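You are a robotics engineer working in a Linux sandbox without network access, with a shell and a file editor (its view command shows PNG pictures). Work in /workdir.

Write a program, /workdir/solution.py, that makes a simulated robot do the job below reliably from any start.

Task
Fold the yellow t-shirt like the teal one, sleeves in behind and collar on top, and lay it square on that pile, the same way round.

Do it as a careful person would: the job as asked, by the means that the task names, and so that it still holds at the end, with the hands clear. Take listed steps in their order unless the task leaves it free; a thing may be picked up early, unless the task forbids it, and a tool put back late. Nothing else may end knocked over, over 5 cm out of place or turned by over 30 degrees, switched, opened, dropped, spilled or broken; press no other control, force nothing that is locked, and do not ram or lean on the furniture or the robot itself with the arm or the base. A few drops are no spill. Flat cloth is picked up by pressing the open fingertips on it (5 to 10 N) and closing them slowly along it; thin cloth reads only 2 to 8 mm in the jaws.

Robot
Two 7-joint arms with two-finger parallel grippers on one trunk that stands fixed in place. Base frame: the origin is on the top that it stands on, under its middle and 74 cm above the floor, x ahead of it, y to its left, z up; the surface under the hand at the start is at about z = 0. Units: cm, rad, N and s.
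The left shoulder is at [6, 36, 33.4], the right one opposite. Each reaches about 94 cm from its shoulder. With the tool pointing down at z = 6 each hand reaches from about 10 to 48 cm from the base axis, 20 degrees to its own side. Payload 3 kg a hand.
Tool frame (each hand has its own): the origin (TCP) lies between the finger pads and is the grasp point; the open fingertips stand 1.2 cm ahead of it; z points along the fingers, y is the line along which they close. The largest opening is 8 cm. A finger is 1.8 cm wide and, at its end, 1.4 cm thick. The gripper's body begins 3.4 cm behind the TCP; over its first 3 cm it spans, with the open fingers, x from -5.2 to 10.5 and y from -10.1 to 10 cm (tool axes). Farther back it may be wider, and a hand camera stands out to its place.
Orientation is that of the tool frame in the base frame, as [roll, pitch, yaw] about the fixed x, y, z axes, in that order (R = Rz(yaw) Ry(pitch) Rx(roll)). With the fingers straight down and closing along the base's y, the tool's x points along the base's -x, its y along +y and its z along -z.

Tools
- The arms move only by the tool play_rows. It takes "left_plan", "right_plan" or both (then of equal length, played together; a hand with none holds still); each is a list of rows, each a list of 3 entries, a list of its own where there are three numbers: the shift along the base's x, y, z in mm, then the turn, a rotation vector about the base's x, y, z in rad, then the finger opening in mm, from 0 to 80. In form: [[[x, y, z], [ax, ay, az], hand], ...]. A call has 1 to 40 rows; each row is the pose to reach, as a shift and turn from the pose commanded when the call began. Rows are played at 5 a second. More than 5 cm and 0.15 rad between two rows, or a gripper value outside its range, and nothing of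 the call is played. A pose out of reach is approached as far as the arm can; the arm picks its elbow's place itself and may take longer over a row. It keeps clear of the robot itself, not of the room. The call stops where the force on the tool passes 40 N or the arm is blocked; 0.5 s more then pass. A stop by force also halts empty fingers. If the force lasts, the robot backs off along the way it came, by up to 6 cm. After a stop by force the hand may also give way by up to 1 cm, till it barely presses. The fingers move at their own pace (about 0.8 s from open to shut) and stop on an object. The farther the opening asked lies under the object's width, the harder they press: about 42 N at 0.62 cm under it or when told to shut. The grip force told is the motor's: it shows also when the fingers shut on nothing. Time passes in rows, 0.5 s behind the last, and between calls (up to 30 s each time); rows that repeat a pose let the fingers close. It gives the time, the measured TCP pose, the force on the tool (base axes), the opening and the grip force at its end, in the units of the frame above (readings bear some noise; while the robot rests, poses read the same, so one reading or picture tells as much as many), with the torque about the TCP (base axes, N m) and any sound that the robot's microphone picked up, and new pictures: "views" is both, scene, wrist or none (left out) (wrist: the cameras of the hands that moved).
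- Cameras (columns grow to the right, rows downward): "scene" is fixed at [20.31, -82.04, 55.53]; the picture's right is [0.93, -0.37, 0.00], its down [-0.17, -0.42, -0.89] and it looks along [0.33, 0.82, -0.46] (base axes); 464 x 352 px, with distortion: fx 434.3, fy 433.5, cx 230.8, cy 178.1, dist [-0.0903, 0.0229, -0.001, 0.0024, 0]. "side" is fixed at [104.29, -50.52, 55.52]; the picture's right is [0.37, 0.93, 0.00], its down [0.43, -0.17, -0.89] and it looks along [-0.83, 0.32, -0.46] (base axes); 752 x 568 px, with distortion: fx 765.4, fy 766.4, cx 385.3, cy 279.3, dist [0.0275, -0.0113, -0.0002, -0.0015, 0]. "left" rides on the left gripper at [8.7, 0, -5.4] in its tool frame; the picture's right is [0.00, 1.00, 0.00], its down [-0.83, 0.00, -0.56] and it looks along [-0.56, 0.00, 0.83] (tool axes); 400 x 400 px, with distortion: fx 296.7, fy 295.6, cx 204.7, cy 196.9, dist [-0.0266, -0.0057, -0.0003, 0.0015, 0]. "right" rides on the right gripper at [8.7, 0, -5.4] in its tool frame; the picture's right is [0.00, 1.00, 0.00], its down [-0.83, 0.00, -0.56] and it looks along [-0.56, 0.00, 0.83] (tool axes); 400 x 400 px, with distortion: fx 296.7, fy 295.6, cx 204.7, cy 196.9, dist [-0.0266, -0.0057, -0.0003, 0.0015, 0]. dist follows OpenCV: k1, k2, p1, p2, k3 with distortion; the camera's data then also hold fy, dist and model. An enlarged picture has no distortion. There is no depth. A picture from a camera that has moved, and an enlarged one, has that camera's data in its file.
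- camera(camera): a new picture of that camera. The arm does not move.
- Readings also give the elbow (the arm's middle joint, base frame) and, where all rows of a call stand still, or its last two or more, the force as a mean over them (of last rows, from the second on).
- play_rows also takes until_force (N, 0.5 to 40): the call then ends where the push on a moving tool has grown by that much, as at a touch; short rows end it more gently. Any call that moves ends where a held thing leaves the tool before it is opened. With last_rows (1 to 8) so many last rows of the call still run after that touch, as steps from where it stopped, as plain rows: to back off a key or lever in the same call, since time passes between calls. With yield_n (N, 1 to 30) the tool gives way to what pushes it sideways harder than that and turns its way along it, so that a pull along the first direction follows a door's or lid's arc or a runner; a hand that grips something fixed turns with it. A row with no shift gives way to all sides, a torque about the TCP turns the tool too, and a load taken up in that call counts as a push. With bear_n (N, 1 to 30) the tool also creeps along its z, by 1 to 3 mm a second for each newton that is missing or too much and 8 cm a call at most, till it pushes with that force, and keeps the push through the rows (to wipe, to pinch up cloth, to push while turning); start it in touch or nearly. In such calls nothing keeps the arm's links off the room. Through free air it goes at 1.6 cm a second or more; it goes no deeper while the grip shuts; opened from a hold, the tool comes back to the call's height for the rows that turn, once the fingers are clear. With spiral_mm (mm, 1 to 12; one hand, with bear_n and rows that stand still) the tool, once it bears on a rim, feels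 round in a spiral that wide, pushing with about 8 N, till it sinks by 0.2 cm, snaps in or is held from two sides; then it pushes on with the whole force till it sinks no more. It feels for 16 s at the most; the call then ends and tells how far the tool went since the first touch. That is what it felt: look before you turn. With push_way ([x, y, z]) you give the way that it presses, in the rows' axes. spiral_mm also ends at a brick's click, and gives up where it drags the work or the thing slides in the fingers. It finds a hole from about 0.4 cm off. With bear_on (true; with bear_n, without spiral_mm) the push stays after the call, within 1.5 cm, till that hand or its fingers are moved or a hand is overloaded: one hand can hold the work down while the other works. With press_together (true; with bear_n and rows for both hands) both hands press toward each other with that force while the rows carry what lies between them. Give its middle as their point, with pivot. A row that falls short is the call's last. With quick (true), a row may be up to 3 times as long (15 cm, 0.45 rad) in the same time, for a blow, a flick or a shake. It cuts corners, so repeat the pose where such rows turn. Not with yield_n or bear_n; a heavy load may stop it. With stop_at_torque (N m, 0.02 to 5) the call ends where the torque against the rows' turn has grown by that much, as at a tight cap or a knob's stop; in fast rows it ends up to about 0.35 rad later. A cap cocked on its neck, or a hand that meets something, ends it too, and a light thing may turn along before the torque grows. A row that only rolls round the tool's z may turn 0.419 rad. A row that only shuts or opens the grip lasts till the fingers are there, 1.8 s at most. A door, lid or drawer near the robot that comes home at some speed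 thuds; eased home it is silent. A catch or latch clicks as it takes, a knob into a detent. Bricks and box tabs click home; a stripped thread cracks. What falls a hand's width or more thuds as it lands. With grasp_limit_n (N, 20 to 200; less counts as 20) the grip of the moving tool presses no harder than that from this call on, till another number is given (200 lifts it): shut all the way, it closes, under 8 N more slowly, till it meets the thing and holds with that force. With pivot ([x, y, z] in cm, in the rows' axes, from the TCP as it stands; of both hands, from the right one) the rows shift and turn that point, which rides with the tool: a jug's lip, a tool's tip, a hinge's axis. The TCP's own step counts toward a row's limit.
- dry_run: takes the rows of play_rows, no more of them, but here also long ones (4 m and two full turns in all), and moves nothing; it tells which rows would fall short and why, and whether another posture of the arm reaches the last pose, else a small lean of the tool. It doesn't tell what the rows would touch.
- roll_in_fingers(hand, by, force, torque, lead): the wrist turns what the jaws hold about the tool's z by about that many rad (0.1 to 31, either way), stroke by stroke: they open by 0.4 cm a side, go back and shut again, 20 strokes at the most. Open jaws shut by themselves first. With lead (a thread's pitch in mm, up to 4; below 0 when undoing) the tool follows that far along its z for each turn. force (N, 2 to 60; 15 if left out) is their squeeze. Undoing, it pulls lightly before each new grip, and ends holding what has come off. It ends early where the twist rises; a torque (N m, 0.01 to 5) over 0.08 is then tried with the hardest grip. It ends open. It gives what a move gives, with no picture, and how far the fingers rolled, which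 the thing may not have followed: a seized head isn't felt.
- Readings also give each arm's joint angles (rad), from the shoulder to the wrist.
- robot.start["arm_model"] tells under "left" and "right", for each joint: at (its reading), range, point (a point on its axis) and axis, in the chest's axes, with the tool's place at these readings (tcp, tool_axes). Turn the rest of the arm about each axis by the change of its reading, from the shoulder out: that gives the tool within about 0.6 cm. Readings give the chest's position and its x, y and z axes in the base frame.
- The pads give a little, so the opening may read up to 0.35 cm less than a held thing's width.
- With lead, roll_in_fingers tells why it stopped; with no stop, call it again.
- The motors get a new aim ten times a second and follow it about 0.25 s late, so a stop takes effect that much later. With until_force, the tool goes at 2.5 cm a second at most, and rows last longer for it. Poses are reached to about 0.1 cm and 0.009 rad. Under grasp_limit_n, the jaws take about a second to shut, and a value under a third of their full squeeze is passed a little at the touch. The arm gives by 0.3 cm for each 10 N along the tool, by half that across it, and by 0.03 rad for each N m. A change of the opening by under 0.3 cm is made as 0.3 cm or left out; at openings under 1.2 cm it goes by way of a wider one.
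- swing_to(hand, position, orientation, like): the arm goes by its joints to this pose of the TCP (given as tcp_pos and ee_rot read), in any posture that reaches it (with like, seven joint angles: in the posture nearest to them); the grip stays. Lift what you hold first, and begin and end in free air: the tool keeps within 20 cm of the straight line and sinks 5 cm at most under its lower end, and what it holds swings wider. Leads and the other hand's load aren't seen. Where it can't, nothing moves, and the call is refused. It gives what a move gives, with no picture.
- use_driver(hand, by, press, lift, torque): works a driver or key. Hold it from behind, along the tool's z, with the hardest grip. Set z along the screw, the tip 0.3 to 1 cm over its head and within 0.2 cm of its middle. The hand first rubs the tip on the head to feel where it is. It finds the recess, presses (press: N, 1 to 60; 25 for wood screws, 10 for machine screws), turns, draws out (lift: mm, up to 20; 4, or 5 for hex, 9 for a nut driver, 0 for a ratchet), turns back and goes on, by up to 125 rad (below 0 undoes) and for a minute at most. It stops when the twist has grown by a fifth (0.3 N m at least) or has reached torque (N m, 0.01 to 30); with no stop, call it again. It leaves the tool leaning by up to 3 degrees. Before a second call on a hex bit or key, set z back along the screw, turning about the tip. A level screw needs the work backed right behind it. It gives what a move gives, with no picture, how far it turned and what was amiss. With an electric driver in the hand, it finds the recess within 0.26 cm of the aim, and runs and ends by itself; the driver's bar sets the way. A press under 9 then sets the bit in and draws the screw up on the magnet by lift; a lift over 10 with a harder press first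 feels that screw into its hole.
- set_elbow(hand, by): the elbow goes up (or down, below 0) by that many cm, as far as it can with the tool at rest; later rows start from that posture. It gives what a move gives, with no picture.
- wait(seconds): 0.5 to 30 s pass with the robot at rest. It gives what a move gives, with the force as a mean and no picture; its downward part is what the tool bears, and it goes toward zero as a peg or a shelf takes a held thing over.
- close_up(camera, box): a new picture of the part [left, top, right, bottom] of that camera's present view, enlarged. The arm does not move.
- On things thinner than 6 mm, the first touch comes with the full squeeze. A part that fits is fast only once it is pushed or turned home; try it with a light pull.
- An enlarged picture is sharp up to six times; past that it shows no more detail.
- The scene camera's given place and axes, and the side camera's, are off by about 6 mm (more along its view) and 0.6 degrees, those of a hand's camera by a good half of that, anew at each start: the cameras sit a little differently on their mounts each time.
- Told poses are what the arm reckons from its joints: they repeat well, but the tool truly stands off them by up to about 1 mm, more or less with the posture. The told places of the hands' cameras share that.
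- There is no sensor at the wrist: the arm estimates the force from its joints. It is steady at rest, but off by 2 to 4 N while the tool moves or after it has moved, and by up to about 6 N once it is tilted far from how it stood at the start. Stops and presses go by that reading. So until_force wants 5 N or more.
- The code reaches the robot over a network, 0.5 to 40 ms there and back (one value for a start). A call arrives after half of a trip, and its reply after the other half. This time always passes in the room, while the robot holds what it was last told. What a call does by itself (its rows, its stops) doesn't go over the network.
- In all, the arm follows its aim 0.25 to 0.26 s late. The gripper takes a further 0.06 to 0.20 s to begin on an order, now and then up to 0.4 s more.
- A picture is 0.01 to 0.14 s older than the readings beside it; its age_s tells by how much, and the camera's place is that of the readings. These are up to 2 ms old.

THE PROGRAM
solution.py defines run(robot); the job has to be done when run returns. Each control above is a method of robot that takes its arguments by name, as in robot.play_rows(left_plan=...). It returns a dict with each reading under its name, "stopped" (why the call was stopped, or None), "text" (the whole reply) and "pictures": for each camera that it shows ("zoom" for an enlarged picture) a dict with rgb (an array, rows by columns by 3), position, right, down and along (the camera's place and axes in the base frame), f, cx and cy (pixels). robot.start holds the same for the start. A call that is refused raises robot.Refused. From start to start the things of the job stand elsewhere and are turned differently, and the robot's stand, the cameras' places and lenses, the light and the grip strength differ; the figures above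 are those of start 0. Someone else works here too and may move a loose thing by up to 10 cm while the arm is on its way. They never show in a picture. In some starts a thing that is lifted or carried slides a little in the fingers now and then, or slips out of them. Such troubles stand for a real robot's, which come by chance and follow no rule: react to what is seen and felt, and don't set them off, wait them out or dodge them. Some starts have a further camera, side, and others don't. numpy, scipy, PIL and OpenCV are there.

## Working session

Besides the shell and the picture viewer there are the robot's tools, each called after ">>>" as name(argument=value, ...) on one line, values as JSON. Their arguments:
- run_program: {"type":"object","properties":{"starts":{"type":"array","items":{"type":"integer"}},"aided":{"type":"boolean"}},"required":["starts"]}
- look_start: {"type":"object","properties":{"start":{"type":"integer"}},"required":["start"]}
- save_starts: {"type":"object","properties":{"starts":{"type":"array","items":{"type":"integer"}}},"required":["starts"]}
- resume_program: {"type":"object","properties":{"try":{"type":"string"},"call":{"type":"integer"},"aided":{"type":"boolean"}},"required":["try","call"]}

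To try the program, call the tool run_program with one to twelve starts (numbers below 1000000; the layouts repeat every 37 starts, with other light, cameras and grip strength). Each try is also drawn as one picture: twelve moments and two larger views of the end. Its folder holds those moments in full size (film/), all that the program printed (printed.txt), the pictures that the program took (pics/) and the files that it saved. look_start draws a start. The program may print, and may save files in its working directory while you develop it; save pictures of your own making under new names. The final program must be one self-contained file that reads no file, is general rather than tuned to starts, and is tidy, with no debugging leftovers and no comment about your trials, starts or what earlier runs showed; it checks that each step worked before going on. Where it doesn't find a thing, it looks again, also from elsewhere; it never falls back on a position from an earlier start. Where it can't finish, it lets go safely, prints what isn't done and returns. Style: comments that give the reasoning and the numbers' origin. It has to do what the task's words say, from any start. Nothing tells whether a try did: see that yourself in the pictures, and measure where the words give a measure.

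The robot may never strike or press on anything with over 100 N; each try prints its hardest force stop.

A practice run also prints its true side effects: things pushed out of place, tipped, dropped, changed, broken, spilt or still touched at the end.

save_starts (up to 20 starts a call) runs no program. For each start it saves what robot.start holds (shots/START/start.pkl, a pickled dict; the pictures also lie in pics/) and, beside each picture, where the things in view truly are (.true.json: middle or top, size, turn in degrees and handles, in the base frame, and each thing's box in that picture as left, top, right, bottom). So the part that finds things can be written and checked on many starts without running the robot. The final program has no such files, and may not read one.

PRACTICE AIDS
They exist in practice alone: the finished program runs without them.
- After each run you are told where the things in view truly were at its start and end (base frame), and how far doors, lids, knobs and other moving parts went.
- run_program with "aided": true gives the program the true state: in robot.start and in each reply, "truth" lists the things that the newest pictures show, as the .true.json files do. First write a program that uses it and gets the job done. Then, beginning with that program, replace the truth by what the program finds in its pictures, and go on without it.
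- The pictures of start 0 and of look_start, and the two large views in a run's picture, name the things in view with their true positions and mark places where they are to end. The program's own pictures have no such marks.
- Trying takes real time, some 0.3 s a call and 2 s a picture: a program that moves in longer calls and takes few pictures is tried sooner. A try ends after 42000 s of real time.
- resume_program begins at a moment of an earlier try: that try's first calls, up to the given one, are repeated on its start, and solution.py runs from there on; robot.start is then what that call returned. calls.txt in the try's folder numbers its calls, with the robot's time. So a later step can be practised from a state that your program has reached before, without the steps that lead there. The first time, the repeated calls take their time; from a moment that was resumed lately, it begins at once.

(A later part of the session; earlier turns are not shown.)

```bash
cd /workdir && ls dev && wc -l dev/*.py && cat build.sh
```

```text
a_core.py
air.py
b_arms.py
base0.py
c_plan.py
d_shirt.py
e_see.py
f_moves.py
g_job.py
log.py
x2.py
x3.py
x4.py
x5.py
x6.py
x7.py
x7a.py
   118 dev/a_core.py
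    68 dev/air.py
   130 dev/b_arms.py
    46 dev/base0.py
   132 dev/c_plan.py
   136 dev/d_shirt.py
   164 dev/e_see.py
   142 dev/f_moves.py
   279 dev/g_job.py
    27 dev/log.py
    62 dev/x2.py
    27 dev/x3.py
   209 dev/x4.py
   189 dev/x5.py
   334 dev/x6.py
    18 dev/x7.py
    40 dev/x7a.py
  2121 total
#!/bin/sh
cd /workdir; cat dev/a_core.py dev/log.py dev/b_arms.py dev/c_plan.py dev/d_shirt.py dev/e_see.py dev/f_moves.py dev/g_job.py > solution.py
for f in "$@"; do cat dev/$f.py >> solution.py; done
```

```bash
cd /workdir && cat dev/a_core.py dev/log.py dev/b_arms.py dev/c_plan.py
```

```text
import collections
import itertools
import re

import cv2
import numpy as np
from scipy import ndimage, optimize
from scipy.spatial.transform import Rotation

HANDS = ('left', 'right')
OTHER = {'left': 'right', 'right': 'left'}
SIDE = {'left': 1, 'right': -1}
BASE = {'left': np.array([6.0, 36.0]), 'right': np.array([6.0, -36.0])}
CAMERA_AT = np.array([8.7, 0.0, -5.4])
CAMERA_SLANT = 0.594


def unit(angle):
    return np.stack([np.cos(angle), np.sin(angle)], -1)


def bearing(v):
    return np.arctan2(v[..., 1], v[..., 0])


def wrap(angle):
    return (angle + np.pi) % (2 * np.pi) - np.pi


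def length(v):
    return np.linalg.norm(v, axis=-1)


def direction(v):
    return v / (length(v)[..., None] + 1e-9)


def project(pic, points):
    d = points - np.asarray(pic['position'])
    depth = d @ np.asarray(pic['along'])
    ahead = depth > 1
    depth = np.where(ahead, depth, 1)
    x, y = d @ np.asarray(pic['right']) / depth, d @ np.asarray(pic['down']) / depth
    r2 = x * x + y * y
    k1, k2, p1, p2, k3 = pic.get('dist', np.zeros(5))
    radial = 1 + r2 * (k1 + r2 * (k2 + r2 * k3))
    u = pic['f'] * (x * radial + 2 * p1 * x * y + p2 * (r2 + 2 * x * x)) + pic['cx']
    v = pic.get('fy', pic['f']) * (y * radial + p1 * (r2 + 2 * y * y) + 2 * p2 * x * y) + pic['cy']
    good = ahead & (r2 < 1.5)
    return np.where(good, u, -99).astype(np.float32), np.where(good, v, -99).astype(np.float32)


def hsv(rgb):
    return cv2.split(cv2.cvtColor(cv2.GaussianBlur(rgb, (0, 0), 0.8).astype(np.float32) / 255, cv2.COLOR_RGB2HSV))


def is_yellow(rgb):
    h, s, v = hsv(rgb)
    return (h > 33) & (h < 66) & (s > 0.48) & (v > 0.08)


def is_teal(rgb):
    h, s, v = hsv(rgb)
    return (h > 164) & (h < 200) & (s > 0.33) & (v > 0.12)


def is_table(rgb):
    h, s, v = hsv(rgb)
    return (h > 62) & (h < 152) & (s > 0.1) & (s < 0.5) & (v > 0.1)


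class Grid:
    def __init__(self, centre, half, step):
        self.step = step
        self.origin = np.asarray(centre[:2], float) - half
        self.n = int(2 * half / step)
        self.xy = self.origin + step * np.moveaxis(np.indices((self.n, self.n)), 0, -1)

    def sample(self, pic, image, z, outside=0):
        u, v = project(pic, np.dstack([self.xy, np.full((self.n, self.n), z)]))
        return cv2.remap(image.astype(np.float32), u, v, cv2.INTER_LINEAR, borderValue=outside)

    def read(self, field, xy):
        index = np.moveaxis((xy - self.origin) / self.step, -1, 0)
        return ndimage.map_coordinates(field, index.reshape(2, -1), order=1, mode='nearest').reshape(xy.shape[:-1])


def largest(mask):
    labels, count = ndimage.label(mask)
    if not count:
        return mask
    return labels == 1 + np.argmax(np.bincount(labels.ravel())[1:])


def find_table(pics):
    grid = Grid((25, 0), 95, 1.0)
    score = np.zeros((grid.n, grid.n))
    for pic in pics:
        rgb = pic['rgb']
        top = is_table(rgb) | is_yellow(rgb) | is_teal(rgb)
        h, s, v = hsv(rgb)
        vote = np.where(top, 1.0, np.where((s > 0.1) & (h < 45), -1.0, -0.3))
        score += grid.sample(pic, vote, 0.0)
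    score = np.clip(score, -1, 1)
    seen = score != 0
    xy, score = grid.xy[seen], score[seen]
    best = (-np.inf,)
    for angle in np.radians(np.arange(0, 90)):
        ways = unit(angle + np.arange(4) * np.pi / 2)
        along = np.rint(xy @ ways.T).astype(int)
        edges = np.full(4, 30)
        for k in list(range(4)) * 3:
            inside = (np.delete(along, k, 1) <= np.delete(edges, k)).all(1)
            gain = np.cumsum(np.bincount(along[inside, k].clip(0), score[inside]))
            edges[k] = np.argmax(gain)
        if gain.max() > best[0]:
            best = (gain.max(), ways, edges.astype(float))
    return best[1], best[2]


import os, time, json
class Log:
    def __init__(s): s.f=open('log.txt','a'); s.t0=time.time(); s.n=0
    def __call__(s,*a): print(*[np.round(x,2).tolist() if isinstance(x,(np.ndarray,float,np.floating)) else x for x in a],file=s.f,flush=True)
    def call(s,arms,last,count,opt):
        l=arms.reading; s.n+=1
        o=[f"m{s.n} t={l['time_s']:.1f} real={time.time()-s.t0:.0f} rows={count}"]
        for h,p in last.items():
            e=length(arms.now(h)[:3]-p[:3])
            o.append(f"{h[0]}:{np.round(arms.now(h)[:6],1).tolist()} F{l[h+'_force']} w{l[h+'_width']}"+(f' ERR{e:.1f}' if e>0.6 else '')+f" e{length(links(h,arms.now(h))[0][5]-l[h+'_elbow']):.0f}")
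        s(*o,opt or '', l['stopped'] or '')
        for line in l['text'].split('\n'):
            if line and not any(line.startswith(k) for k in ('time_s','left_','right_','chest','left joints','right joints','stopped','stops so far')): s('     |',line[:300])
    def truth(s,rep,tag=''):
        s(tag,'PICS',sorted(f[:3] for f in os.listdir('pics'))[-1] if os.path.isdir('pics') else '')
        for t in rep.get('truth',[]):
            if 'yellow' in t['name']: s(tag,'TRUTH',t['own_corners'],'neck',t['neck'],'open',t['lies_open'],'top',t['top_z'],'corners',t['corners'])
            elif 'teal' in t['name']: s(tag,'TEAL',t['centre'],t.get('yaw'))
    def shot(s,arms,tag,*cameras):
        for c in cameras:
            try: rep=arms.robot.camera(camera=c)
            except arms.robot.Refused: pass
        s.truth(rep,tag)
LOG=Log()
START=int(os.getcwd().split('start')[-1].split('_')[0]) if 'start' in os.getcwd() else -1


def pose(xy, z, yaw, lean=(0, 0), grip=0):
    return np.array([xy[0], xy[1], z, yaw, lean[0], lean[1], grip], float)


def changed(p, z=None, grip=None):
    p = np.array(p, float)
    p[2] = p[2] if z is None else z
    p[6] = p[6] if grip is None else grip
    return p


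def attitude(p):
    tip = np.stack([p[..., 5], -p[..., 4], 0 * p[..., 4]], -1)
    return Rotation.from_rotvec(tip) * Rotation.from_euler('z', p[..., 3]) * Rotation.from_euler('y', np.pi)


def shifted(p, by):
    return p + np.pad(by, (0, 7 - len(by)))


def backed(p, by, grip=None):
    return changed(shifted(p, attitude(p).apply([0, 0, -by])), grip=grip)


def middle_yaw(hand, xy):
    return bearing(xy[..., :2] - BASE[hand]) - SIDE[hand] * 0.785


def camera_pose(at, target, yaw=None):
    d = np.append(target, 0) - at
    yaw = bearing(d) if yaw is None else yaw
    p = pose(at, at[2], yaw, direction(d[:2]) * np.arctan2(length(d[:2]), -d[2]) - CAMERA_SLANT * unit(yaw), 80)
    return shifted(p, -attitude(p).apply(CAMERA_AT))


class Arms:
    def __init__(self, robot):
        self.robot = robot
        self.reading = robot.start
        self.grip = {h: 10 * min(self.width(h), 8.0) for h in HANDS}

    def width(self, hand):
        return self.reading[hand + '_width']

    def now(self, hand):
        place = np.array(self.reading[hand + '_tcp_pos'])
        turn = Rotation.from_euler('xyz', self.reading[hand + '_ee_rot'])
        z = turn.apply([0, 0, 1])
        lean = direction(z[:2]) * np.arctan2(length(z[:2]), -z[2])
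        x = (Rotation.from_rotvec([-lean[1], lean[0], 0]) * turn).apply([-1, 0, 0])
        middle = middle_yaw(hand, place)
        return pose(place, place[2], middle + wrap(bearing(x) - middle), lean, self.grip[hand])

    def steps(self, stops):
        at = {h: self.now(h) for h in HANDS if any(h in stop for stop in stops)}
        steps, ends = [], []
        for stop in stops:
            goal = {h: stop.get(h, at[h]) for h in at}
            count = max(max(5 * length(goal[h][:3] - at[h][:3]) / stop.get('speed', 23), length(goal[h][3:6] - at[h][3:6]) / 0.13) for h in at)
            for t in np.linspace(0, 1, 1 + max(1, int(np.ceil(count - 1e-6))))[1:]:
                steps.append({h: changed(at[h] + t * (goal[h] - at[h]), grip=goal[h][6]) for h in at})
            at = goal
            ends.append(len(steps) - 1)
        return steps, ends

    def plans(self, steps):
        plans = {}
        for hand in steps[0]:
            start, path = self.now(hand), np.array([step[hand] for step in steps])
            turns = (attitude(path) * attitude(start).inv()).as_rotvec()
            for before, turn in zip(turns, turns[1:]):
                other_way = turn - 2 * np.pi * direction(turn)
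                if length(other_way - before) < length(turn - before):
                    turn[:] = other_way
            plans[hand + '_plan'] = [[(10 * (p - start)[:3]).tolist(), turn.tolist(), float(p[6])] for p, turn in zip(path, turns)]
        return plans

    def move(self, *stops, views='none', **options):
        steps, misses = self.steps(stops)[0], 0
        while steps:
            turned = [max(length(step[h][3:6] - steps[0][h][3:6]) for h in step) for step in steps[:40]]
            count = int(np.argmax(np.append(turned, 9) > 2.5))
            self.reading = self.robot.play_rows(**self.plans(steps[:count]), views=views if count == len(steps) else 'none', **options)
            short = re.search(r'as far as the arm can: row (\d+)', self.reading['text'])
            done = int(short[1]) if short else count
            last, steps = steps[done - 1], steps[done:]
            self.grip.update({h: p[6] for h, p in last.items()})
            LOG.call(self, last, done, options)
            misses += bool(short)
            if self.reading['stopped'] or misses > 3 or short and max(length(self.now(h)[:3] - p[:3]) for h, p in last.items()) > 3:
                return False
            if short and steps:
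                steps = self.steps(steps)[0]
        return True

    def first_miss(self, stops):
        steps, ends = self.steps(stops)
        keep = np.union1d(ends, np.linspace(0, len(steps) - 1, 40 - len(stops)).round().astype(int))
        try:
            text = self.robot.dry_run(**self.plans([steps[i] for i in keep]))['text']
        except self.robot.Refused as why:
            LOG('   refused', why)
            return list(steps[0]), len(stops) - 1
        misses = sorted((int(row), hand) for hand, row in re.findall(r'(left|right) hand would fall short: row (\d+)', text))
        if not misses:
            return None
        row, hand = misses[0]
        LOG('   dry', hand, 'stop', int(np.searchsorted(ends, keep[row - 1])), 'of', len(stops), steps[keep[row - 1]][hand][:6].round(1), re.findall(r'\(row \d+: ([^;]*; [^;]*)', text)[:1])
        return [hand], int(np.searchsorted(ends, keep[row - 1]))

    def swing(self, hand, p):
        if length(p[:3] - self.now(hand)[:3]) < 0.5 and length(p[3:6] - self.now(hand)[3:6]) < 0.03:
            return True
        out = bearing(p[:2] - BASE[hand])
        like = [-SIDE[hand] * out, 0, 0, 2.1, 0, 1.05, SIDE[hand] * (p[3] - out)]
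        try:
            self.reading = self.robot.swing_to(hand=hand, position=p[:3].tolist(), orientation=attitude(p).as_euler('xyz').tolist(),
                                               like=[float(q) for q in like])
        except self.robot.Refused as why:
            LOG('   swing refused', hand, p[:6].round(1), why)
            return False
        LOG.call(self, {hand: p}, 'swing', '')
        return not self.reading['stopped']

    def picture(self, camera):
        reply = self.robot.camera(camera=camera)
        LOG.last = reply
        return reply['pictures'][camera]


RADII = np.array([9, 8, 8, 7, 6.5, 6.5, 6, 6, 7, 7, 6, 5, 4, 5.3, 4, 3, 2.5], np.float32)
BODY = np.array([(x, y, -3.4) for x in (-3.2, 3.2) for y in (-10, -5, 0, 5, 10)] + [(10.5, 0, -4)])
TWISTS = (0, -0.5, 0.5, -1.0, 1.0, -1.57, 1.57)
PINCH_LEANS = ((0, 0), (0.25, 0), (-0.3, 0), (-0.55, 0), (-0.3, -0.12))
AIR_LEANS = ((0, 0), (0, 0.3), (0, -0.3), (0, -0.55), (-0.3, 0))
PARKED = {h: np.array([pose(BASE[h] + 32 * unit(SIDE[h] * out), 42, SIDE[h] * (out - 0.8), grip=80) for out in (0.3, 0.9, 1.4)]) for h in HANDS}
PILE_HALF = np.array([11.45, 9.45])
PILE_TOP = 4.2


def tool_axes(p):
    return attitude(p.reshape(-1, 7)).as_matrix().reshape(*p.shape[:-1], 3, 3)


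def links(hand, p):
    x, y, z = np.moveaxis(tool_axes(p), -1, 0)
    tcp, shoulder = p[..., :3], np.append(BASE[hand], 33.4)
    flange = tcp - 20.7 * z
    out = direction((flange - shoulder) * [1, 1, 0])
    wrist = flange - 8.8 * direction(out - z * (out * z).sum(-1, keepdims=True))
    span, way = length(wrist - shoulder)[..., None], direction(wrist - shoulder)
    along = (32.66 ** 2 - 39.28 ** 2 + span ** 2) / (2 * span)
    up = [0, 0, 1] * (way * out).sum(-1, keepdims=True) - out * way[..., 2:]
    elbow = shoulder + along * way + np.sqrt((32.66 ** 2 - along ** 2).clip(0)) * direction(up)
    spheres = ([shoulder * [1, 1, t] + 0 * tcp for t in (0.25, 0.6, 1)]
               + [shoulder + t * (elbow - shoulder) for t in (0.33, 0.67, 1)]
               + [elbow + t * (wrist - elbow) for t in (0.25, 0.5, 0.75, 1)]
               + [flange, flange + 8 * z] + [tcp - 7 * z + t * y for t in (-6.5, 0, 6.5)] + [tcp - 6 * z + 8 * x, tcp - z])
    return np.stack(spheres, -2).astype(np.float32), span[..., 0]


def gaps(a, b, first=0):
    return (length(a[..., first:, None, :] - b[..., None, first:, :]) - RADII[first:, None] - RADII[first:]).min((-1, -2))


def worry(margin):
    return np.exp(-np.maximum(margin, -8) / 1.2)


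class Room:
    def __init__(self, ways, edges, pile):
        self.ways, self.edges, self.pile = ways, edges, pile

    def inside_edge(self, xy):
        return (self.edges - xy @ self.ways.T).min(-1)

    def off_pile(self, xy):
        beyond = abs(self.pile.local(xy[..., :2])) - PILE_HALF[::-1]
        return length(beyond.clip(0)) + beyond.max(-1).clip(max=0)

    def off_robot(self, xy):
        return np.minimum.reduce([length(xy) - 5.5] + [length(xy - BASE[h]) - 9 for h in HANDS])

    def free(self, xy):
        return np.minimum.reduce([self.inside_edge(xy), self.off_pile(xy), self.off_robot(xy)])

    def footing(self, xy):
        return np.maximum(self.free(xy), -self.off_pile(xy) - 1)

    def height(self, xy):
        return PILE_TOP * np.clip(0.75 - self.off_pile(xy) / 2, 0, 1)

    def spot(self, xy):
        return np.append(xy, 1.5 + PILE_TOP * (self.off_pile(xy) < 0))

    def headroom(self, poses):
        body = poses[..., None, :3] + BODY @ np.swapaxes(tool_axes(poses), -1, -2)
        return np.minimum(body[..., 2] - 0.5, np.maximum(body[..., 2] - PILE_TOP, self.off_pile(body) - 0.5)).min(-1)

    def arm_cost(self, hand, poses):
        spheres, span = links(hand, poses)
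        margins = [span - 20, 72 - span, 10 * (2.86 - abs(poses[..., 3] - middle_yaw(hand, poses))),
                   (length(spheres[..., :2]) - RADII).min(-1) - 1.5,
                   (length(spheres[..., 10:, None, :] - spheres[..., None, :3, :]) - RADII[10:, None] - RADII[:3]).min((-1, -2)) + 0.5,
                   3 * self.headroom(poses)]
        return spheres, worry(np.array(margins)).sum(0)


def choices(hand, track, twists, first_leans, leans):
    yaw = np.unwrap(track[:, 3])[:, None] + twists
    yaw -= 2 * np.pi * np.rint((yaw - middle_yaw(hand, track)[:, None]).mean(0) / (2 * np.pi))
    leans = np.array([first_leans] + [leans] * (len(track) - 1))[:, None]
    poses = np.zeros((*yaw.shape, leans.shape[2], 7))
    poses[..., :3], poses[..., 3] = track[:, None, None, :3], yaw[..., None]
    poses[..., 4:6] = unit(poses[..., 3]) * leans[..., :1] + direction(poses[..., :2] - BASE[hand]) * leans[..., 1:]
    poses[..., :2] -= 1.2 * poses[..., 4:6]
    return poses


class Plan:
    def __init__(self, room, tracks, pinching=HANDS, cost=0.0, note=None, twists=TWISTS, twist_cost=0.15, leans=None):
        self.moving, self.pinching, self.extra, self.note = list(tracks), list(pinching), cost, note
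        self.poses, self.costs, spheres = {}, {}, {}
        for h in HANDS:
            if h in tracks:
                air = leans or AIR_LEANS
                self.poses[h] = choices(h, np.asarray(tracks[h], float), twists, leans or (PINCH_LEANS if h in pinching else air), air)
                liking = twist_cost * np.abs(twists)[:, None] + 0.2 * length(self.poses[h][..., 4:6])
            else:
                self.poses[h], liking = PARKED[h][None, :, None], 0.02 * np.arange(3)[:, None]
            spheres[h], cost = room.arm_cost(h, self.poses[h])
            self.costs[h] = cost + liking
        a, b = (spheres[h].reshape(len(spheres[h]), -1, 3) for h in HANDS)
        apart = np.sqrt(abs((a * a).sum(-1)[:, :, None] + (b * b).sum(-1)[:, None] - 2 * a @ b.transpose(0, 2, 1)))
        apart = apart.reshape(-1, *spheres['left'].shape[1:4], *spheres['right'].shape[1:4])
        self.meeting = worry(((apart - RADII[:, None, None, None]).min(3) - RADII).min(-1))
        self.choose()

    def choose(self):
        total = self.meeting + self.costs['left'][..., None, None] + self.costs['right'][:, None, None]
        each = total.min((2, 4))
        overall = (each.mean(0) + each.max(0)) / 2
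        twists = np.unravel_index(overall.argmin(), overall.shape)
        self.cost, self.stops = self.extra + overall.min(), []
        for k, table in enumerate(total[:, twists[0], :, twists[1]]):
            leans = np.unravel_index(table.argmin(), table.shape)
            self.stops.append({h: self.poses[h][k % len(self.poses[h]), twist, lean] for h, twist, lean in zip(HANDS, twists, leans)})

    def shun(self, hand, poses):
        for p, weight in zip(poses, (0.8, 0.25)):
            d = self.poses[hand] - p
            self.costs[hand] += weight * np.exp(-(length(d[..., :3]) / 3.5) ** 2 - (d[..., 3] / 0.5) ** 2 - (length(d[..., 4:6]) / 0.2) ** 2)
        self.choose()


def reach_cost(hand, points):
    xy = points[..., :2]
    radius = length(xy - BASE[hand])
    farthest = 10 + np.sqrt(72 ** 2 - (points[..., 2] - 12.7) ** 2)
    return worry(radius - 19) + worry(farthest - radius) + worry(length(xy) - 14) + worry(length(xy - BASE[OTHER[hand]]) - 20)
```

```bash
cd /workdir && cat dev/d_shirt.py dev/e_see.py dev/f_moves.py
```

```text
FOLD = 9.45
HALF_OUTLINE = np.array([(0, -1.3), (3, -1.1), (4.3, -0.7), (5.15, -0.15), (6.3, -1), (13.8, -4), (19.5, -7.2), (25.1, -11.4),
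                         (19.9, -19.1), (16.3, -18), (16.3, -43), (0, -43)])
SHOULDER = np.array([FOLD, -3.6])
CUFF = np.array([23.2, -11.7])
HEM_CORNER = np.array([15.0, -41.7])
HEM_FOLD = np.array([FOLD, -41.6])


class Frame:
    def __init__(self, origin, angle, sign=1):
        self.origin, self.angle, self.sign = np.asarray(origin, float), angle, sign
        self.axes = np.array([sign * unit(angle - np.pi / 2), unit(angle)])

    def __call__(self, points):
        points = np.array(points, float)
        points[..., :2] = self.origin + points[..., :2] @ self.axes
        return points

    def local(self, xy):
        return (xy - self.origin) @ self.axes.T


def patch(xs, ys):
    return np.array([(x, y) for x in xs for y in ys], float)


def mirrored(half):
    return np.vstack([half, half[::-1] * [-1, 1]])


def along_edges(polygon, step=0.5):
    walked = np.r_[0, np.cumsum(length(np.diff(polygon, axis=0)))]
    return np.stack([np.interp(np.linspace(0, walked[-1], int(walked[-1] / step) + 2), walked, c) for c in polygon.T], -1)


def facing(first, a, b):
    a, b = np.broadcast_arrays(np.asarray(a, float), np.asarray(b, float))
    way = bearing(b - a)
    return {first: np.c_[a, way], OTHER[first]: np.c_[b, way + np.pi]}


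def swept(a, b):
    ends = along_edges(np.c_[np.broadcast_arrays(a[:, :2], b[:, :2])], 7)
    return np.linspace(ends[:, :2], ends[:, 2:], 7).reshape(-1, 2)


def side_tracks(drag, points=(SHOULDER, HEM_FOLD)):
    tracks = []
    for x, y in points:
        flap = max(x - FOLD, 0)
        tracks.append(np.array([(x - 34 - drag, y, 40), (x - 15 - drag / 2, y, 18), (x - 5, y, 6.5), (x - 0.3 * flap, y, 2.9 + 0.3 * flap),
                                (x - flap, y, 2.8 + 0.62 * flap), (x - 2 * flap, y, 2.7)]))
    if all(x <= FOLD + 0.01 for x, _ in points):
        tracks = [np.delete(track, [3, 4], 0) for track in tracks]
    return tracks


def arc(start, end, z, end_z):
    start, end = np.asarray(start, float), np.asarray(end, float)
    radius = max(length(end - start) / 2, 2)
    return np.array([(*(start + t * (end - start)), z + t * (end_z - z) + up * radius)
                     for t, up in ((0, 0), (0.17, 0.55), (0.5, 0.85), (0.83, 0.52), (1, 0))])


class Lay:
    def __init__(self, a, b, bare, pinches, loose, later=(), either=(), cost=0.0, signs=(1, -1), drag=0):
        self.a, self.b = np.array(a, float), np.array(b, float)
        self.bare, self.pinches, self.loose, self.later, self.either = bare, np.array(pinches, float), loose, later, either
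        self.cost, self.signs, self.drag = cost, signs, drag


def cone_lay():
    hand = (0, 37, 22)
    return Lay([(0, 4, 51), hand, hand], [(0, -12, 75), (0, -3, 1.5), (0, 6, 1.5)], patch((-3, 3), (-3, 7)), [(0, 2)], patch((-6, 6), (15, 30)), signs=(1,))


def wide_lay(drag, short):
    rows = np.array([(0, short - 32 - drag, 37), (0, short - 15 - drag / 2, 18), (0, min(short - 4, -1), 6 + max(short - 3, 0)), (0, 0, 2.6)])
    a, b = rows + [23, 0, 0], rows - [23, 0, 0]
    shoulder = (4, short - 26, 1.5)
    top = np.array([(17, -21), (10, -27), (4, -28), (-13, -30), (-14, -21)]) + [0, short]
    return Lay(a, b, np.array([b[-1, :2], (-17, -6)]), [shoulder[:2], b[-1, :2]], np.vstack([top, patch((-8, 8), [-12])]), [([shoulder], b[-1:])],
               cost=0.06 * (14 - drag) + 0.07 * short)


def side_lay(drag):
    far = np.array([CUFF, HEM_CORNER, SHOULDER, HEM_FOLD]) * [-1, 1]
    flap = [arc(p, (-2 * FOLD - p[0], p[1]), 1.5, 3)[::2] for p in far[:2]]
    page = [[(*p, 1.5)] for p in far[2:]]
    half = [arc((x, -41.4), (x, -4.6), 1.5, 4)[::2] for x in (7.5, -7.5)]
    return Lay(*side_tracks(drag), patch((-FOLD, 0, FOLD), np.linspace(-43, 0, 9)), far, patch([-16.3], np.linspace(-43, -5, 6)),
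               [flap, page], [half], 0.08 * (14 - drag), drag=drag)


LAYS = dict(cone=[cone_lay()], wide=[wide_lay(drag, short) for drag in (4, 9, 14) for short in (0, 8)], side=[side_lay(drag) for drag in (4, 9, 14)])


def find_sites(room, lays, count):
    spots = patch(np.arange(8, 66, 2.0), np.arange(-44, 45, 2.0))
    spots = spots[room.free(spots) > 1]
    found = {h: [] for h in HANDS}
    for lay, angle in itertools.product(lays, np.radians(np.arange(0, 360, 10))):
        for sign in lay.signs:
            turned = Frame((0, 0), angle, sign)
            origins = spots - turned(lay.bare.mean(0))
            cost = lay.cost + worry(room.free(origins[:, None] + turned(lay.bare)).min(1) - 0.5)
            origins, cost = np.c_[origins, 0 * cost][cost < 5, None], cost[cost < 5]
            if not len(cost):
                continue
            at = lambda points: origins[..., :2] + turned(points)
            cost += (worry(room.footing(at(lay.pinches)) - 1.5).clip(max=3) + 0.6 * (room.off_pile(at(lay.pinches)) < 0)).sum(1)
            cost += 1.5 * (1 - np.clip(room.free(at(lay.loose)) / 4 + 0.5, 0, 1)).mean(1)
            cost += worry(room.off_robot(at(swept(lay.a, lay.b))).min(1) - 1)
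            cost += worry(room.inside_edge(at([lay.a[-1, :2], lay.b[-1, :2]])).min(1) / 2 + 2)
            for hand in HANDS:
                if direction(turned(lay.a[-1] - lay.b[-1])[:2])[1] * SIDE[hand] < -0.45:
                    continue
                reach = lambda h, a, b: (reach_cost(h, origins + turned(a)) + reach_cost(OTHER[h], origins + turned(b))).max(1) / 2
                total = cost + sum(reach(hand, a, b) for a, b in [(lay.a, lay.b), *lay.later])
                total += sum(np.minimum(reach('left', a, b), reach('right', a, b)) for a, b in lay.either)
                found[hand] += [(total[i], cost[i], Frame(origins[i, 0, :2], angle, sign), lay) for i in np.argsort(total)[:3:2]]
    sites = {}
    for hand in HANDS:
        rated = []
        for _, cost, frame, lay in sorted(found[hand], key=lambda f: f[0])[:count]:
            arms = lambda h, a, b, pinching=HANDS: Plan(room, facing(h, frame(a), frame(b)), pinching, twists=TWISTS[:5]).cost
            cost += sum(arms(hand, a, b) for a, b in lay.later) + sum(min(arms(h, a, b) for h in HANDS) for a, b in lay.either)
            rated.append(Site(cost + arms(hand, lay.a, lay.b, ()), cost, frame, lay))
        sites[hand] = sorted(rated, key=lambda site: site.total)
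    return sites


Site = collections.namedtuple('Site', 'total cost frame lay')


def is_red(rgb):
    h, s, v = hsv(rgb)
    return ((h < 16) | (h > 345)) & (s > 0.55) & (v > 0.1)


def is_shirt(rgb):
    h, s, v = hsv(rgb)
    return is_yellow(rgb) | ((h < 16) | (h > 345) | ((h > 85) & (h < 150))) & (s > 0.5) & (v > 0.1)


def unhidden(pic):
    v, u = np.indices(pic['rgb'].shape[:2])
    return ((v - pic['cy']) / pic['f'] < 0.24) | (abs(u - pic['cx']) / pic['f'] < 0.3)


def signed_distance(mask):
    return np.where(mask, ndimage.distance_transform_edt(mask) - 0.5, 0.5 - ndimage.distance_transform_edt(~mask))


class Shape:
    def __init__(self, pics, centre, z, test=is_shirt):
        self.grid = grid = Grid(centre, 45, 0.25)
        self.pics, self.z = pics, z(grid.xy) if callable(z) else np.full((grid.n, grid.n), z)
        depths = []
        for pic in pics:
            vote = grid.sample(pic, np.where(test(pic['rgb']), 1, -1) * unhidden(pic), self.z)
            seen = abs(vote) > 1e-3
            if (vote > 0).any():
                nearest = ndimage.distance_transform_edt(~seen, return_distances=False, return_indices=True)
                blob = ndimage.binary_fill_holes(ndimage.binary_opening(vote[tuple(nearest)] > 0, iterations=2))
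                depths.append(np.where(ndimage.binary_closing(seen), signed_distance(blob) * grid.step, np.nan))
        low, high = (how.reduce(depths + [np.full_like(self.z, np.nan)]) for how in (np.fmin, np.fmax))
        both = np.nan_to_num(low + np.minimum(high - low, 0.8) / 2, nan=-1)
        self.mask = ndimage.binary_fill_holes(largest(ndimage.gaussian_filter(both, 1) > 0))
        self.points = grid.xy[self.mask]
        self.area = len(self.points) * grid.step ** 2
        self.depth = signed_distance(self.mask) * grid.step
        self.red = grid.xy[self.mask & (sum(grid.sample(p, is_red(p['rgb']), self.z) for p in pics) > 0.5)]
        self.outline = np.zeros((0, 2))
        if self.area:
            ring = max(cv2.findContours(self.mask.astype(np.uint8), cv2.RETR_EXTERNAL, cv2.CHAIN_APPROX_NONE)[0], key=len)
            ring = ndimage.gaussian_filter1d(grid.origin + grid.step * ring[:, 0, ::-1], 1.0, axis=0, mode='wrap')
            self.outline = along_edges(ring if cv2.contourArea(ring.astype(np.float32), True) > 0 else ring[::-1], 0.25)

    def inside(self, xy):
        return self.grid.read(self.depth, np.asarray(xy, float))

    def raised(self, xy):
        return np.concatenate([xy, self.grid.read(self.z, xy)[..., None]], -1)

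    def extent(self, frame, axis, ats, way):
        local = frame.local(self.points)
        return np.array([way * (way * local[abs(local[:, 1 - axis] - at) < 0.4, axis]).max(initial=-99) for at in ats])

    def tip(self, near, way, reach, room, inset=1.15):
        points = self.grid.xy[(self.depth > inset) & (length(self.grid.xy - near) < reach)]
        points = points[room.footing(points) > 1]
        return points[np.argmax(points @ way)] if len(points) else None

    def still_at(self, pic, spot):
        near = Grid(spot, 7, 0.5)
        rows = np.indices(pic['rgb'].shape[:2])[0]
        vote = near.sample(pic, np.where(is_shirt(pic['rgb']), 1, -1) * ((rows - pic['cy']) / pic['f'] < 0.22), self.raised(near.xy)[..., 2])
        depth = self.inside(near.xy)
        gone, come = (((sign * depth > 1.5) & (sign * vote < -0.5)).mean() for sign in (1, -1))
        LOG('   still', gone, come)
        return gone < 0.1 and come < 0.25

    def lobes(self):
        core = self.depth > min(4.5, 0.8 * self.depth.max())
        beyond, nearest = ndimage.distance_transform_edt(~core, return_indices=True)
        beyond = beyond * self.grid.step * (self.depth > 1.1)
        found = []
        for _ in range(6):
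            index = np.unravel_index(beyond.argmax(), beyond.shape)
            spot = self.grid.xy[index]
            found.append((beyond[index], spot, bearing(self.grid.xy[tuple(nearest[:, index[0], index[1]])] - spot)))
            beyond[length(self.grid.xy - spot) < 6] = 0
        return found

    def corners(self):
        ring, found = self.outline, []
        arm = np.arange(6, 45)
        for i in range(len(ring)):
            lines = []
            for part in (ring[(i + arm) % len(ring)], ring[(i - arm) % len(ring)]):
                middle = part.mean(0)
                spread, axes = np.linalg.eigh(np.cov((part - middle).T))
                lines.append((middle, axes[:, 1] * np.sign(axes[:, 1] @ (middle - ring[i])), np.sqrt(abs(spread[0]))))
            (p, u, rough_u), (q, v, rough_v) = lines
            angle = np.arccos(np.clip(u @ v, -1, 1))
            if not 0.95 < angle < 2.0 or self.inside(ring[i] + 3 * (u + v)) < 1:
                continue
            apex = p + u * np.linalg.solve(np.c_[u, -v], q - p)[0]
            found.append(Corner(rough_u + rough_v + 0.3 * length(apex - ring[i]) + 0.6 * abs(angle - 1.5), apex, (u, v)))
        best = []
        for corner in sorted(found, key=lambda c: c.flaw):
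            if all(length(corner.apex - other.apex) > 6 for other in best):
                best.append(corner)
        return best


Corner = collections.namedtuple('Corner', 'flaw apex edges')
PILE_OUTLINE = along_edges(mirrored(np.array([(0, 10.3), (3, 10.5), (5, 11.1), (6.6, 9.9), (8.7, 9.1), (9.2, 8), (9, -2), (8.7, -9), (7.7, -10.7), (0, -11.4)])))
OUTLINE = along_edges(mirrored(HALF_OUTLINE), 0.6)
FLAT_SIDE = OUTLINE[OUTLINE[:, 0] > -6.5]
TOP_EDGE = FLAT_SIDE[(FLAT_SIDE[:, 1] > -8) | (FLAT_SIDE[:, 0] > 19)]
COLLAR = OUTLINE[(abs(OUTLINE[:, 0]) < 8.3) & (OUTLINE[:, 1] > -5)]
NECKLINE = along_edges(np.array([(-2, -6.8), (0, -7.2), (2, -6.8), (3.7, -5.7), (5, -4)]), 0.3)


def misfit(misses):
    return float(np.sqrt(np.mean(np.minimum(np.square(misses), 1.44))))


def fit(shape, points, frame):
    def misses(p):
        depth = shape.inside(Frame(p[:2], p[2] / 20, frame.sign)(points))
        return depth - np.clip(np.median(depth), -0.7, 0.7)
    found = optimize.least_squares(misses, [*frame.origin, 20 * frame.angle], loss='cauchy', f_scale=0.6, max_nfev=40)
    return misfit(found.fun), Frame(found.x[:2], found.x[2] / 20, frame.sign)


def find_folded(shape):
    middle, _, degrees = cv2.minAreaRect(shape.outline.astype(np.float32))
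    return sorted((fit(shape, PILE_OUTLINE, Frame(middle, np.radians(degrees + 90 * k))) for k in range(4)), key=lambda f: f[0])


def find_pile(pics, near):
    shape = Shape(pics, near, PILE_TOP - 0.4, is_teal)
    return find_folded(shape)[0] if shape.area > 300 else (np.inf, None)


def find_tops(shape):
    ring, found = shape.outline, []
    cuff, collar = HALF_OUTLINE[7], HALF_OUTLINE[3]
    for sign in (1, -1):
        other = np.roll(ring, -93 * sign, 0)
        angles = np.pi / 2 + bearing(other - ring) - bearing((collar - cuff) * [sign, 1])
        frames = [Frame(p - Frame((0, 0), a, sign)((cuff + collar) / 2), a, sign) for p, a in zip((ring + other)[::2] / 2, angles[::2])]
        rough = np.minimum(abs(shape.inside([f(TOP_EDGE) for f in frames])), 2.5).mean(1)
        minima = np.flatnonzero(rough == ndimage.minimum_filter1d(rough, 11, mode='wrap'))
        for i in minima[np.argsort(rough[minima])[:3]]:
            flaw, frame = fit(shape, TOP_EDGE, frames[i])
            collar_flaw, own = fit(shape, COLLAR, frame)
            if flaw < 0.37:
                found.append((flaw, frame))
            elif flaw < 0.56 and collar_flaw < 0.23 and length(own.origin - frame.origin) < 2:
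                found.append((flaw, own))
    return sorted(found, key=lambda f: f[0])


def neckline_contrast(shape, frame):
    normal = direction(np.gradient(NECKLINE, axis=0)) @ [[0, 1], [-1, 0]]
    shifts = patch(np.arange(-1.2, 1.3, 0.2), np.arange(-1, 1.1, 0.2))[:, None]
    best = 0
    for pic in shape.pics:
        light = np.log(cv2.GaussianBlur(pic['rgb'].astype(np.float32).sum(-1), (0, 0), 0.6) + 1)
        outer, seam, inner = (cv2.remap(light, *project(pic, shape.raised(frame(NECKLINE + shifts + d * normal))), cv2.INTER_LINEAR) for d in (-0.55, 0, 0.55))
        dark = ndimage.uniform_filter1d(np.minimum(outer, inner) - seam, 5, axis=1)
        best = max(best, np.percentile(dark, 30, axis=1).max())
    return best


class Setback(Exception):
    pass


class NoWay(Setback):
    pass


def at_speed(stops, speed):
    return [dict(stop, speed=speed) for stop in stops]


def spaced(stop, more):
    return {h: shifted(stop[h], more / 2 * direction((stop[h] - stop[OTHER[h]])[:2])) for h in HANDS}


def carried(hand, a0, b0, a, b):
    t = np.array([0.08, 0.35, 0.7, 1])
    d0, d1 = (SIDE[hand] * (p - q)[:2] for p, q in ((a0, b0), (a[0], b[0])))
    turn0, turn1 = (np.pi / 2 + wrap(bearing(d) - np.pi / 2) for d in (d0, d1))
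    half = SIDE[hand] * min(length(a0 - b0), length(d1)) / 2 * unit(turn0 + t * (turn1 - turn0))
    middle = (np.outer(1 - t, a0 + b0) + np.outer(t, a[0] + b[0]))[:, :2] / 2
    z = np.maximum(a[0, 2] * np.array([0.42, 0.8, 1, 1]), max(a0[2], b0[2]))
    return np.vstack([a0, np.c_[middle + half, z], a]), np.vstack([b0, np.c_[middle - half, z], b])


class Worker:
    def __init__(self, robot):
        self.arms = Arms(robot)
        self.holding = set()
        self.room = None
        self.empty_pinches = 0

    def move(self, *stops, **options):
        if not self.arms.move(*stops, **options):
            raise Setback(self.arms.reading['stopped'] or 'an arm fell short')
        if any(self.arms.width(h) < 0.08 for h in self.holding):
            raise Setback('the cloth slipped out of the fingers')

    def swing(self, goal):
        todo = list(goal)
        for _ in range(2):
            todo = [h for h in todo if not self.arms.swing(h, goal[h])]
        if todo and len(goal) == 2:
            first, second = todo[0], OTHER[todo[0]]
            if any(self.arms.swing(second, p) for p in PARKED[second]):
                todo = [h for h in (first, second) if not self.arms.swing(h, goal[h])]
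        return todo

    def look(self, target):
        for ahead, apart in ((15, 27), (22, 32), (12, 38)):
            if not self.swing({h: camera_pose(np.array([0.5 * target[0] + ahead, 0.6 * target[1] + apart * SIDE[h], 56]), target) for h in HANDS}):
                break
        return [self.arms.picture(h) for h in HANDS]

    def watch(self, hand, target, height):
        offsets = np.vstack([[0, 0], *(r * unit(np.arange(6) * np.pi / 3) for r in (11, 22))])
        eyes = np.array([(*(target + offset), height) for offset in offsets for _ in range(5)])
        poses = np.array([camera_pose(eye, target, middle_yaw(hand, target) + 0.9 * (k % 5 - 2)) for k, eye in enumerate(eyes)])
        spheres, cost = self.room.arm_cost(hand, poses)
        theirs = links(OTHER[hand], self.arms.now(OTHER[hand]))[0]
        seen = np.c_[target + np.vstack([[0, 0], 13 * unit(np.arange(6) * np.pi / 3)]), np.zeros(7)]
        sight = np.linspace(eyes[:, None], seen, 8).transpose(1, 0, 2, 3).reshape(len(eyes), -1, 1, 3)
        cost += worry(gaps(spheres, theirs) - 2) + 0.5 * worry((length(sight - theirs) - RADII).min((1, 2)) / 2)
        cost += 0.015 * length(eyes[:, :2] - target) + 0.03 * abs(poses[:, 3] - self.arms.now(hand)[3])
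        if not any(self.arms.swing(hand, p) for p in poses[np.argsort(cost)[:8]]):
            raise NoWay('no way to a place to look from')
        return [self.arms.picture(hand)]

    def first_clash(self, stops):
        steps, ends = self.arms.steps(stops)
        poses = {h: np.array([step.get(h, self.arms.now(h)) for step in steps]) for h in HANDS}
        meet = gaps(*(links(h, poses[h])[0] for h in HANDS), first=11) < 0
        for hands, bad in [(HANDS, meet)] + [([h], self.room.headroom(poses[h]) < 0) for h in steps[0]]:
            if bad[2:].any():
                LOG('   clash', hands, 'stop', int(np.searchsorted(ends, 2 + bad[2:].argmax())))
                return hands, int(np.searchsorted(ends, 2 + bad[2:].argmax()))
        return None

    def approach(self, plans, opening):
        swings = 0
        for _ in range(70):
            plan = min(plans, key=lambda p: p.cost)
            first = plan.stops[0]
            apart = spaced(first, 2 * max(0, 27 - length((first['left'] - first['right'])[:2])) ** 0.75)
            ready = {h: backed(apart[h], 17) if h in plan.pinching else first[h] for h in HANDS if h not in self.holding}
            miss = None
            if any(length((self.arms.now(h) - p)[:3]) > 12 or abs((self.arms.now(h) - p)[3]) > 1.1 for h, p in ready.items()):
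                swings += 1
                if swings > 6:
                    break
                refused = self.swing(ready)
                miss = refused and (refused, 0)
            stops = [{h: stop[h] for h in plan.moving} for stop in plan.stops]
            hover = {h: backed(p, 9, opening) if h in plan.pinching else p for h, p in stops[0].items()}
            miss = miss or self.first_clash([hover, *stops]) or self.arms.first_miss([hover, *stops])
            if not miss:
                LOG('plan cost', plan.cost, 'extra', plan.extra, 'tries', _, 'swings', swings)
                return plan, hover, stops
            for hand, other_plan in itertools.product(miss[0], plans):
                other_plan.shun(hand, [plan.stops[max(miss[1] - back, 0)][hand] for back in (1, 2)])
        raise NoWay('the arms have no way for the next step')

    def take(self, shape, plans, opening=30, thickness=0.0):
        plan, hover, stops = self.approach(plans, opening)
        if plan.pinching:
            self.move(hover, views='wrist')
            if not all(shape.still_at(self.arms.reading['pictures'][h], stops[0][h][:2]) for h in plan.pinching):
                raise Setback('the shirt has been moved')
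            low = {h: shifted(changed(p, grip=opening), [0, 0, 0.25 + thickness + 0.5 * length(p[4:6])]) for h, p in stops[0].items() if h in plan.pinching}
            shut = {h: changed(p, grip=0) for h, p in low.items()}
            self.move({h: backed(p, 2.5) for h, p in low.items()}, dict(low, speed=6))
            self.arms.move(low, low, shut, shut, bear_n=7, push_way=[0, 0, -1])
            self.holding |= set(plan.pinching)
            self.empty_pinches = self.empty_pinches + 1 if any(self.arms.width(h) < 0.1 for h in low) else 0
            if self.empty_pinches:
                raise Setback('a pinch caught nothing')
        return stops[1:], plan.note

    def release(self, hands, opening=32):
        self.holding -= set(hands)
        if hands:
            opened = {h: changed(self.arms.now(h), grip=opening) for h in hands}
            self.arms.move(opened, {h: backed(p, 4) for h, p in opened.items()}, {h: backed(p, 12, 80) for h, p in opened.items()})

    def carry_and_lay(self, stops, feel=0.0):
        if feel:
            self.move(*stops[:4])
            self.arms.move(dict(spaced(stops[4], feel), speed=2.5), until_force=6)
            lacking = length((stops[4]['left'] - stops[4]['right'])[:2]) + feel - length((self.arms.now('left') - self.arms.now('right'))[:2])
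            LOG('stretch lacking', lacking)
            stops = [spaced(stop, -max(lacking, 0)) for stop in stops]
            LOG.shot(self.arms, 'HANG', 'scene')
        else:
            self.move(*stops[:3], stops[4])
            LOG.shot(self.arms, 'HANG', 'scene')
        self.move(*at_speed(stops[5:7], 22), *at_speed(stops[7:], 11))
        let_go = [self.arms.now(h)[:2] for h in HANDS]
        self.release(HANDS)
        return let_go
```

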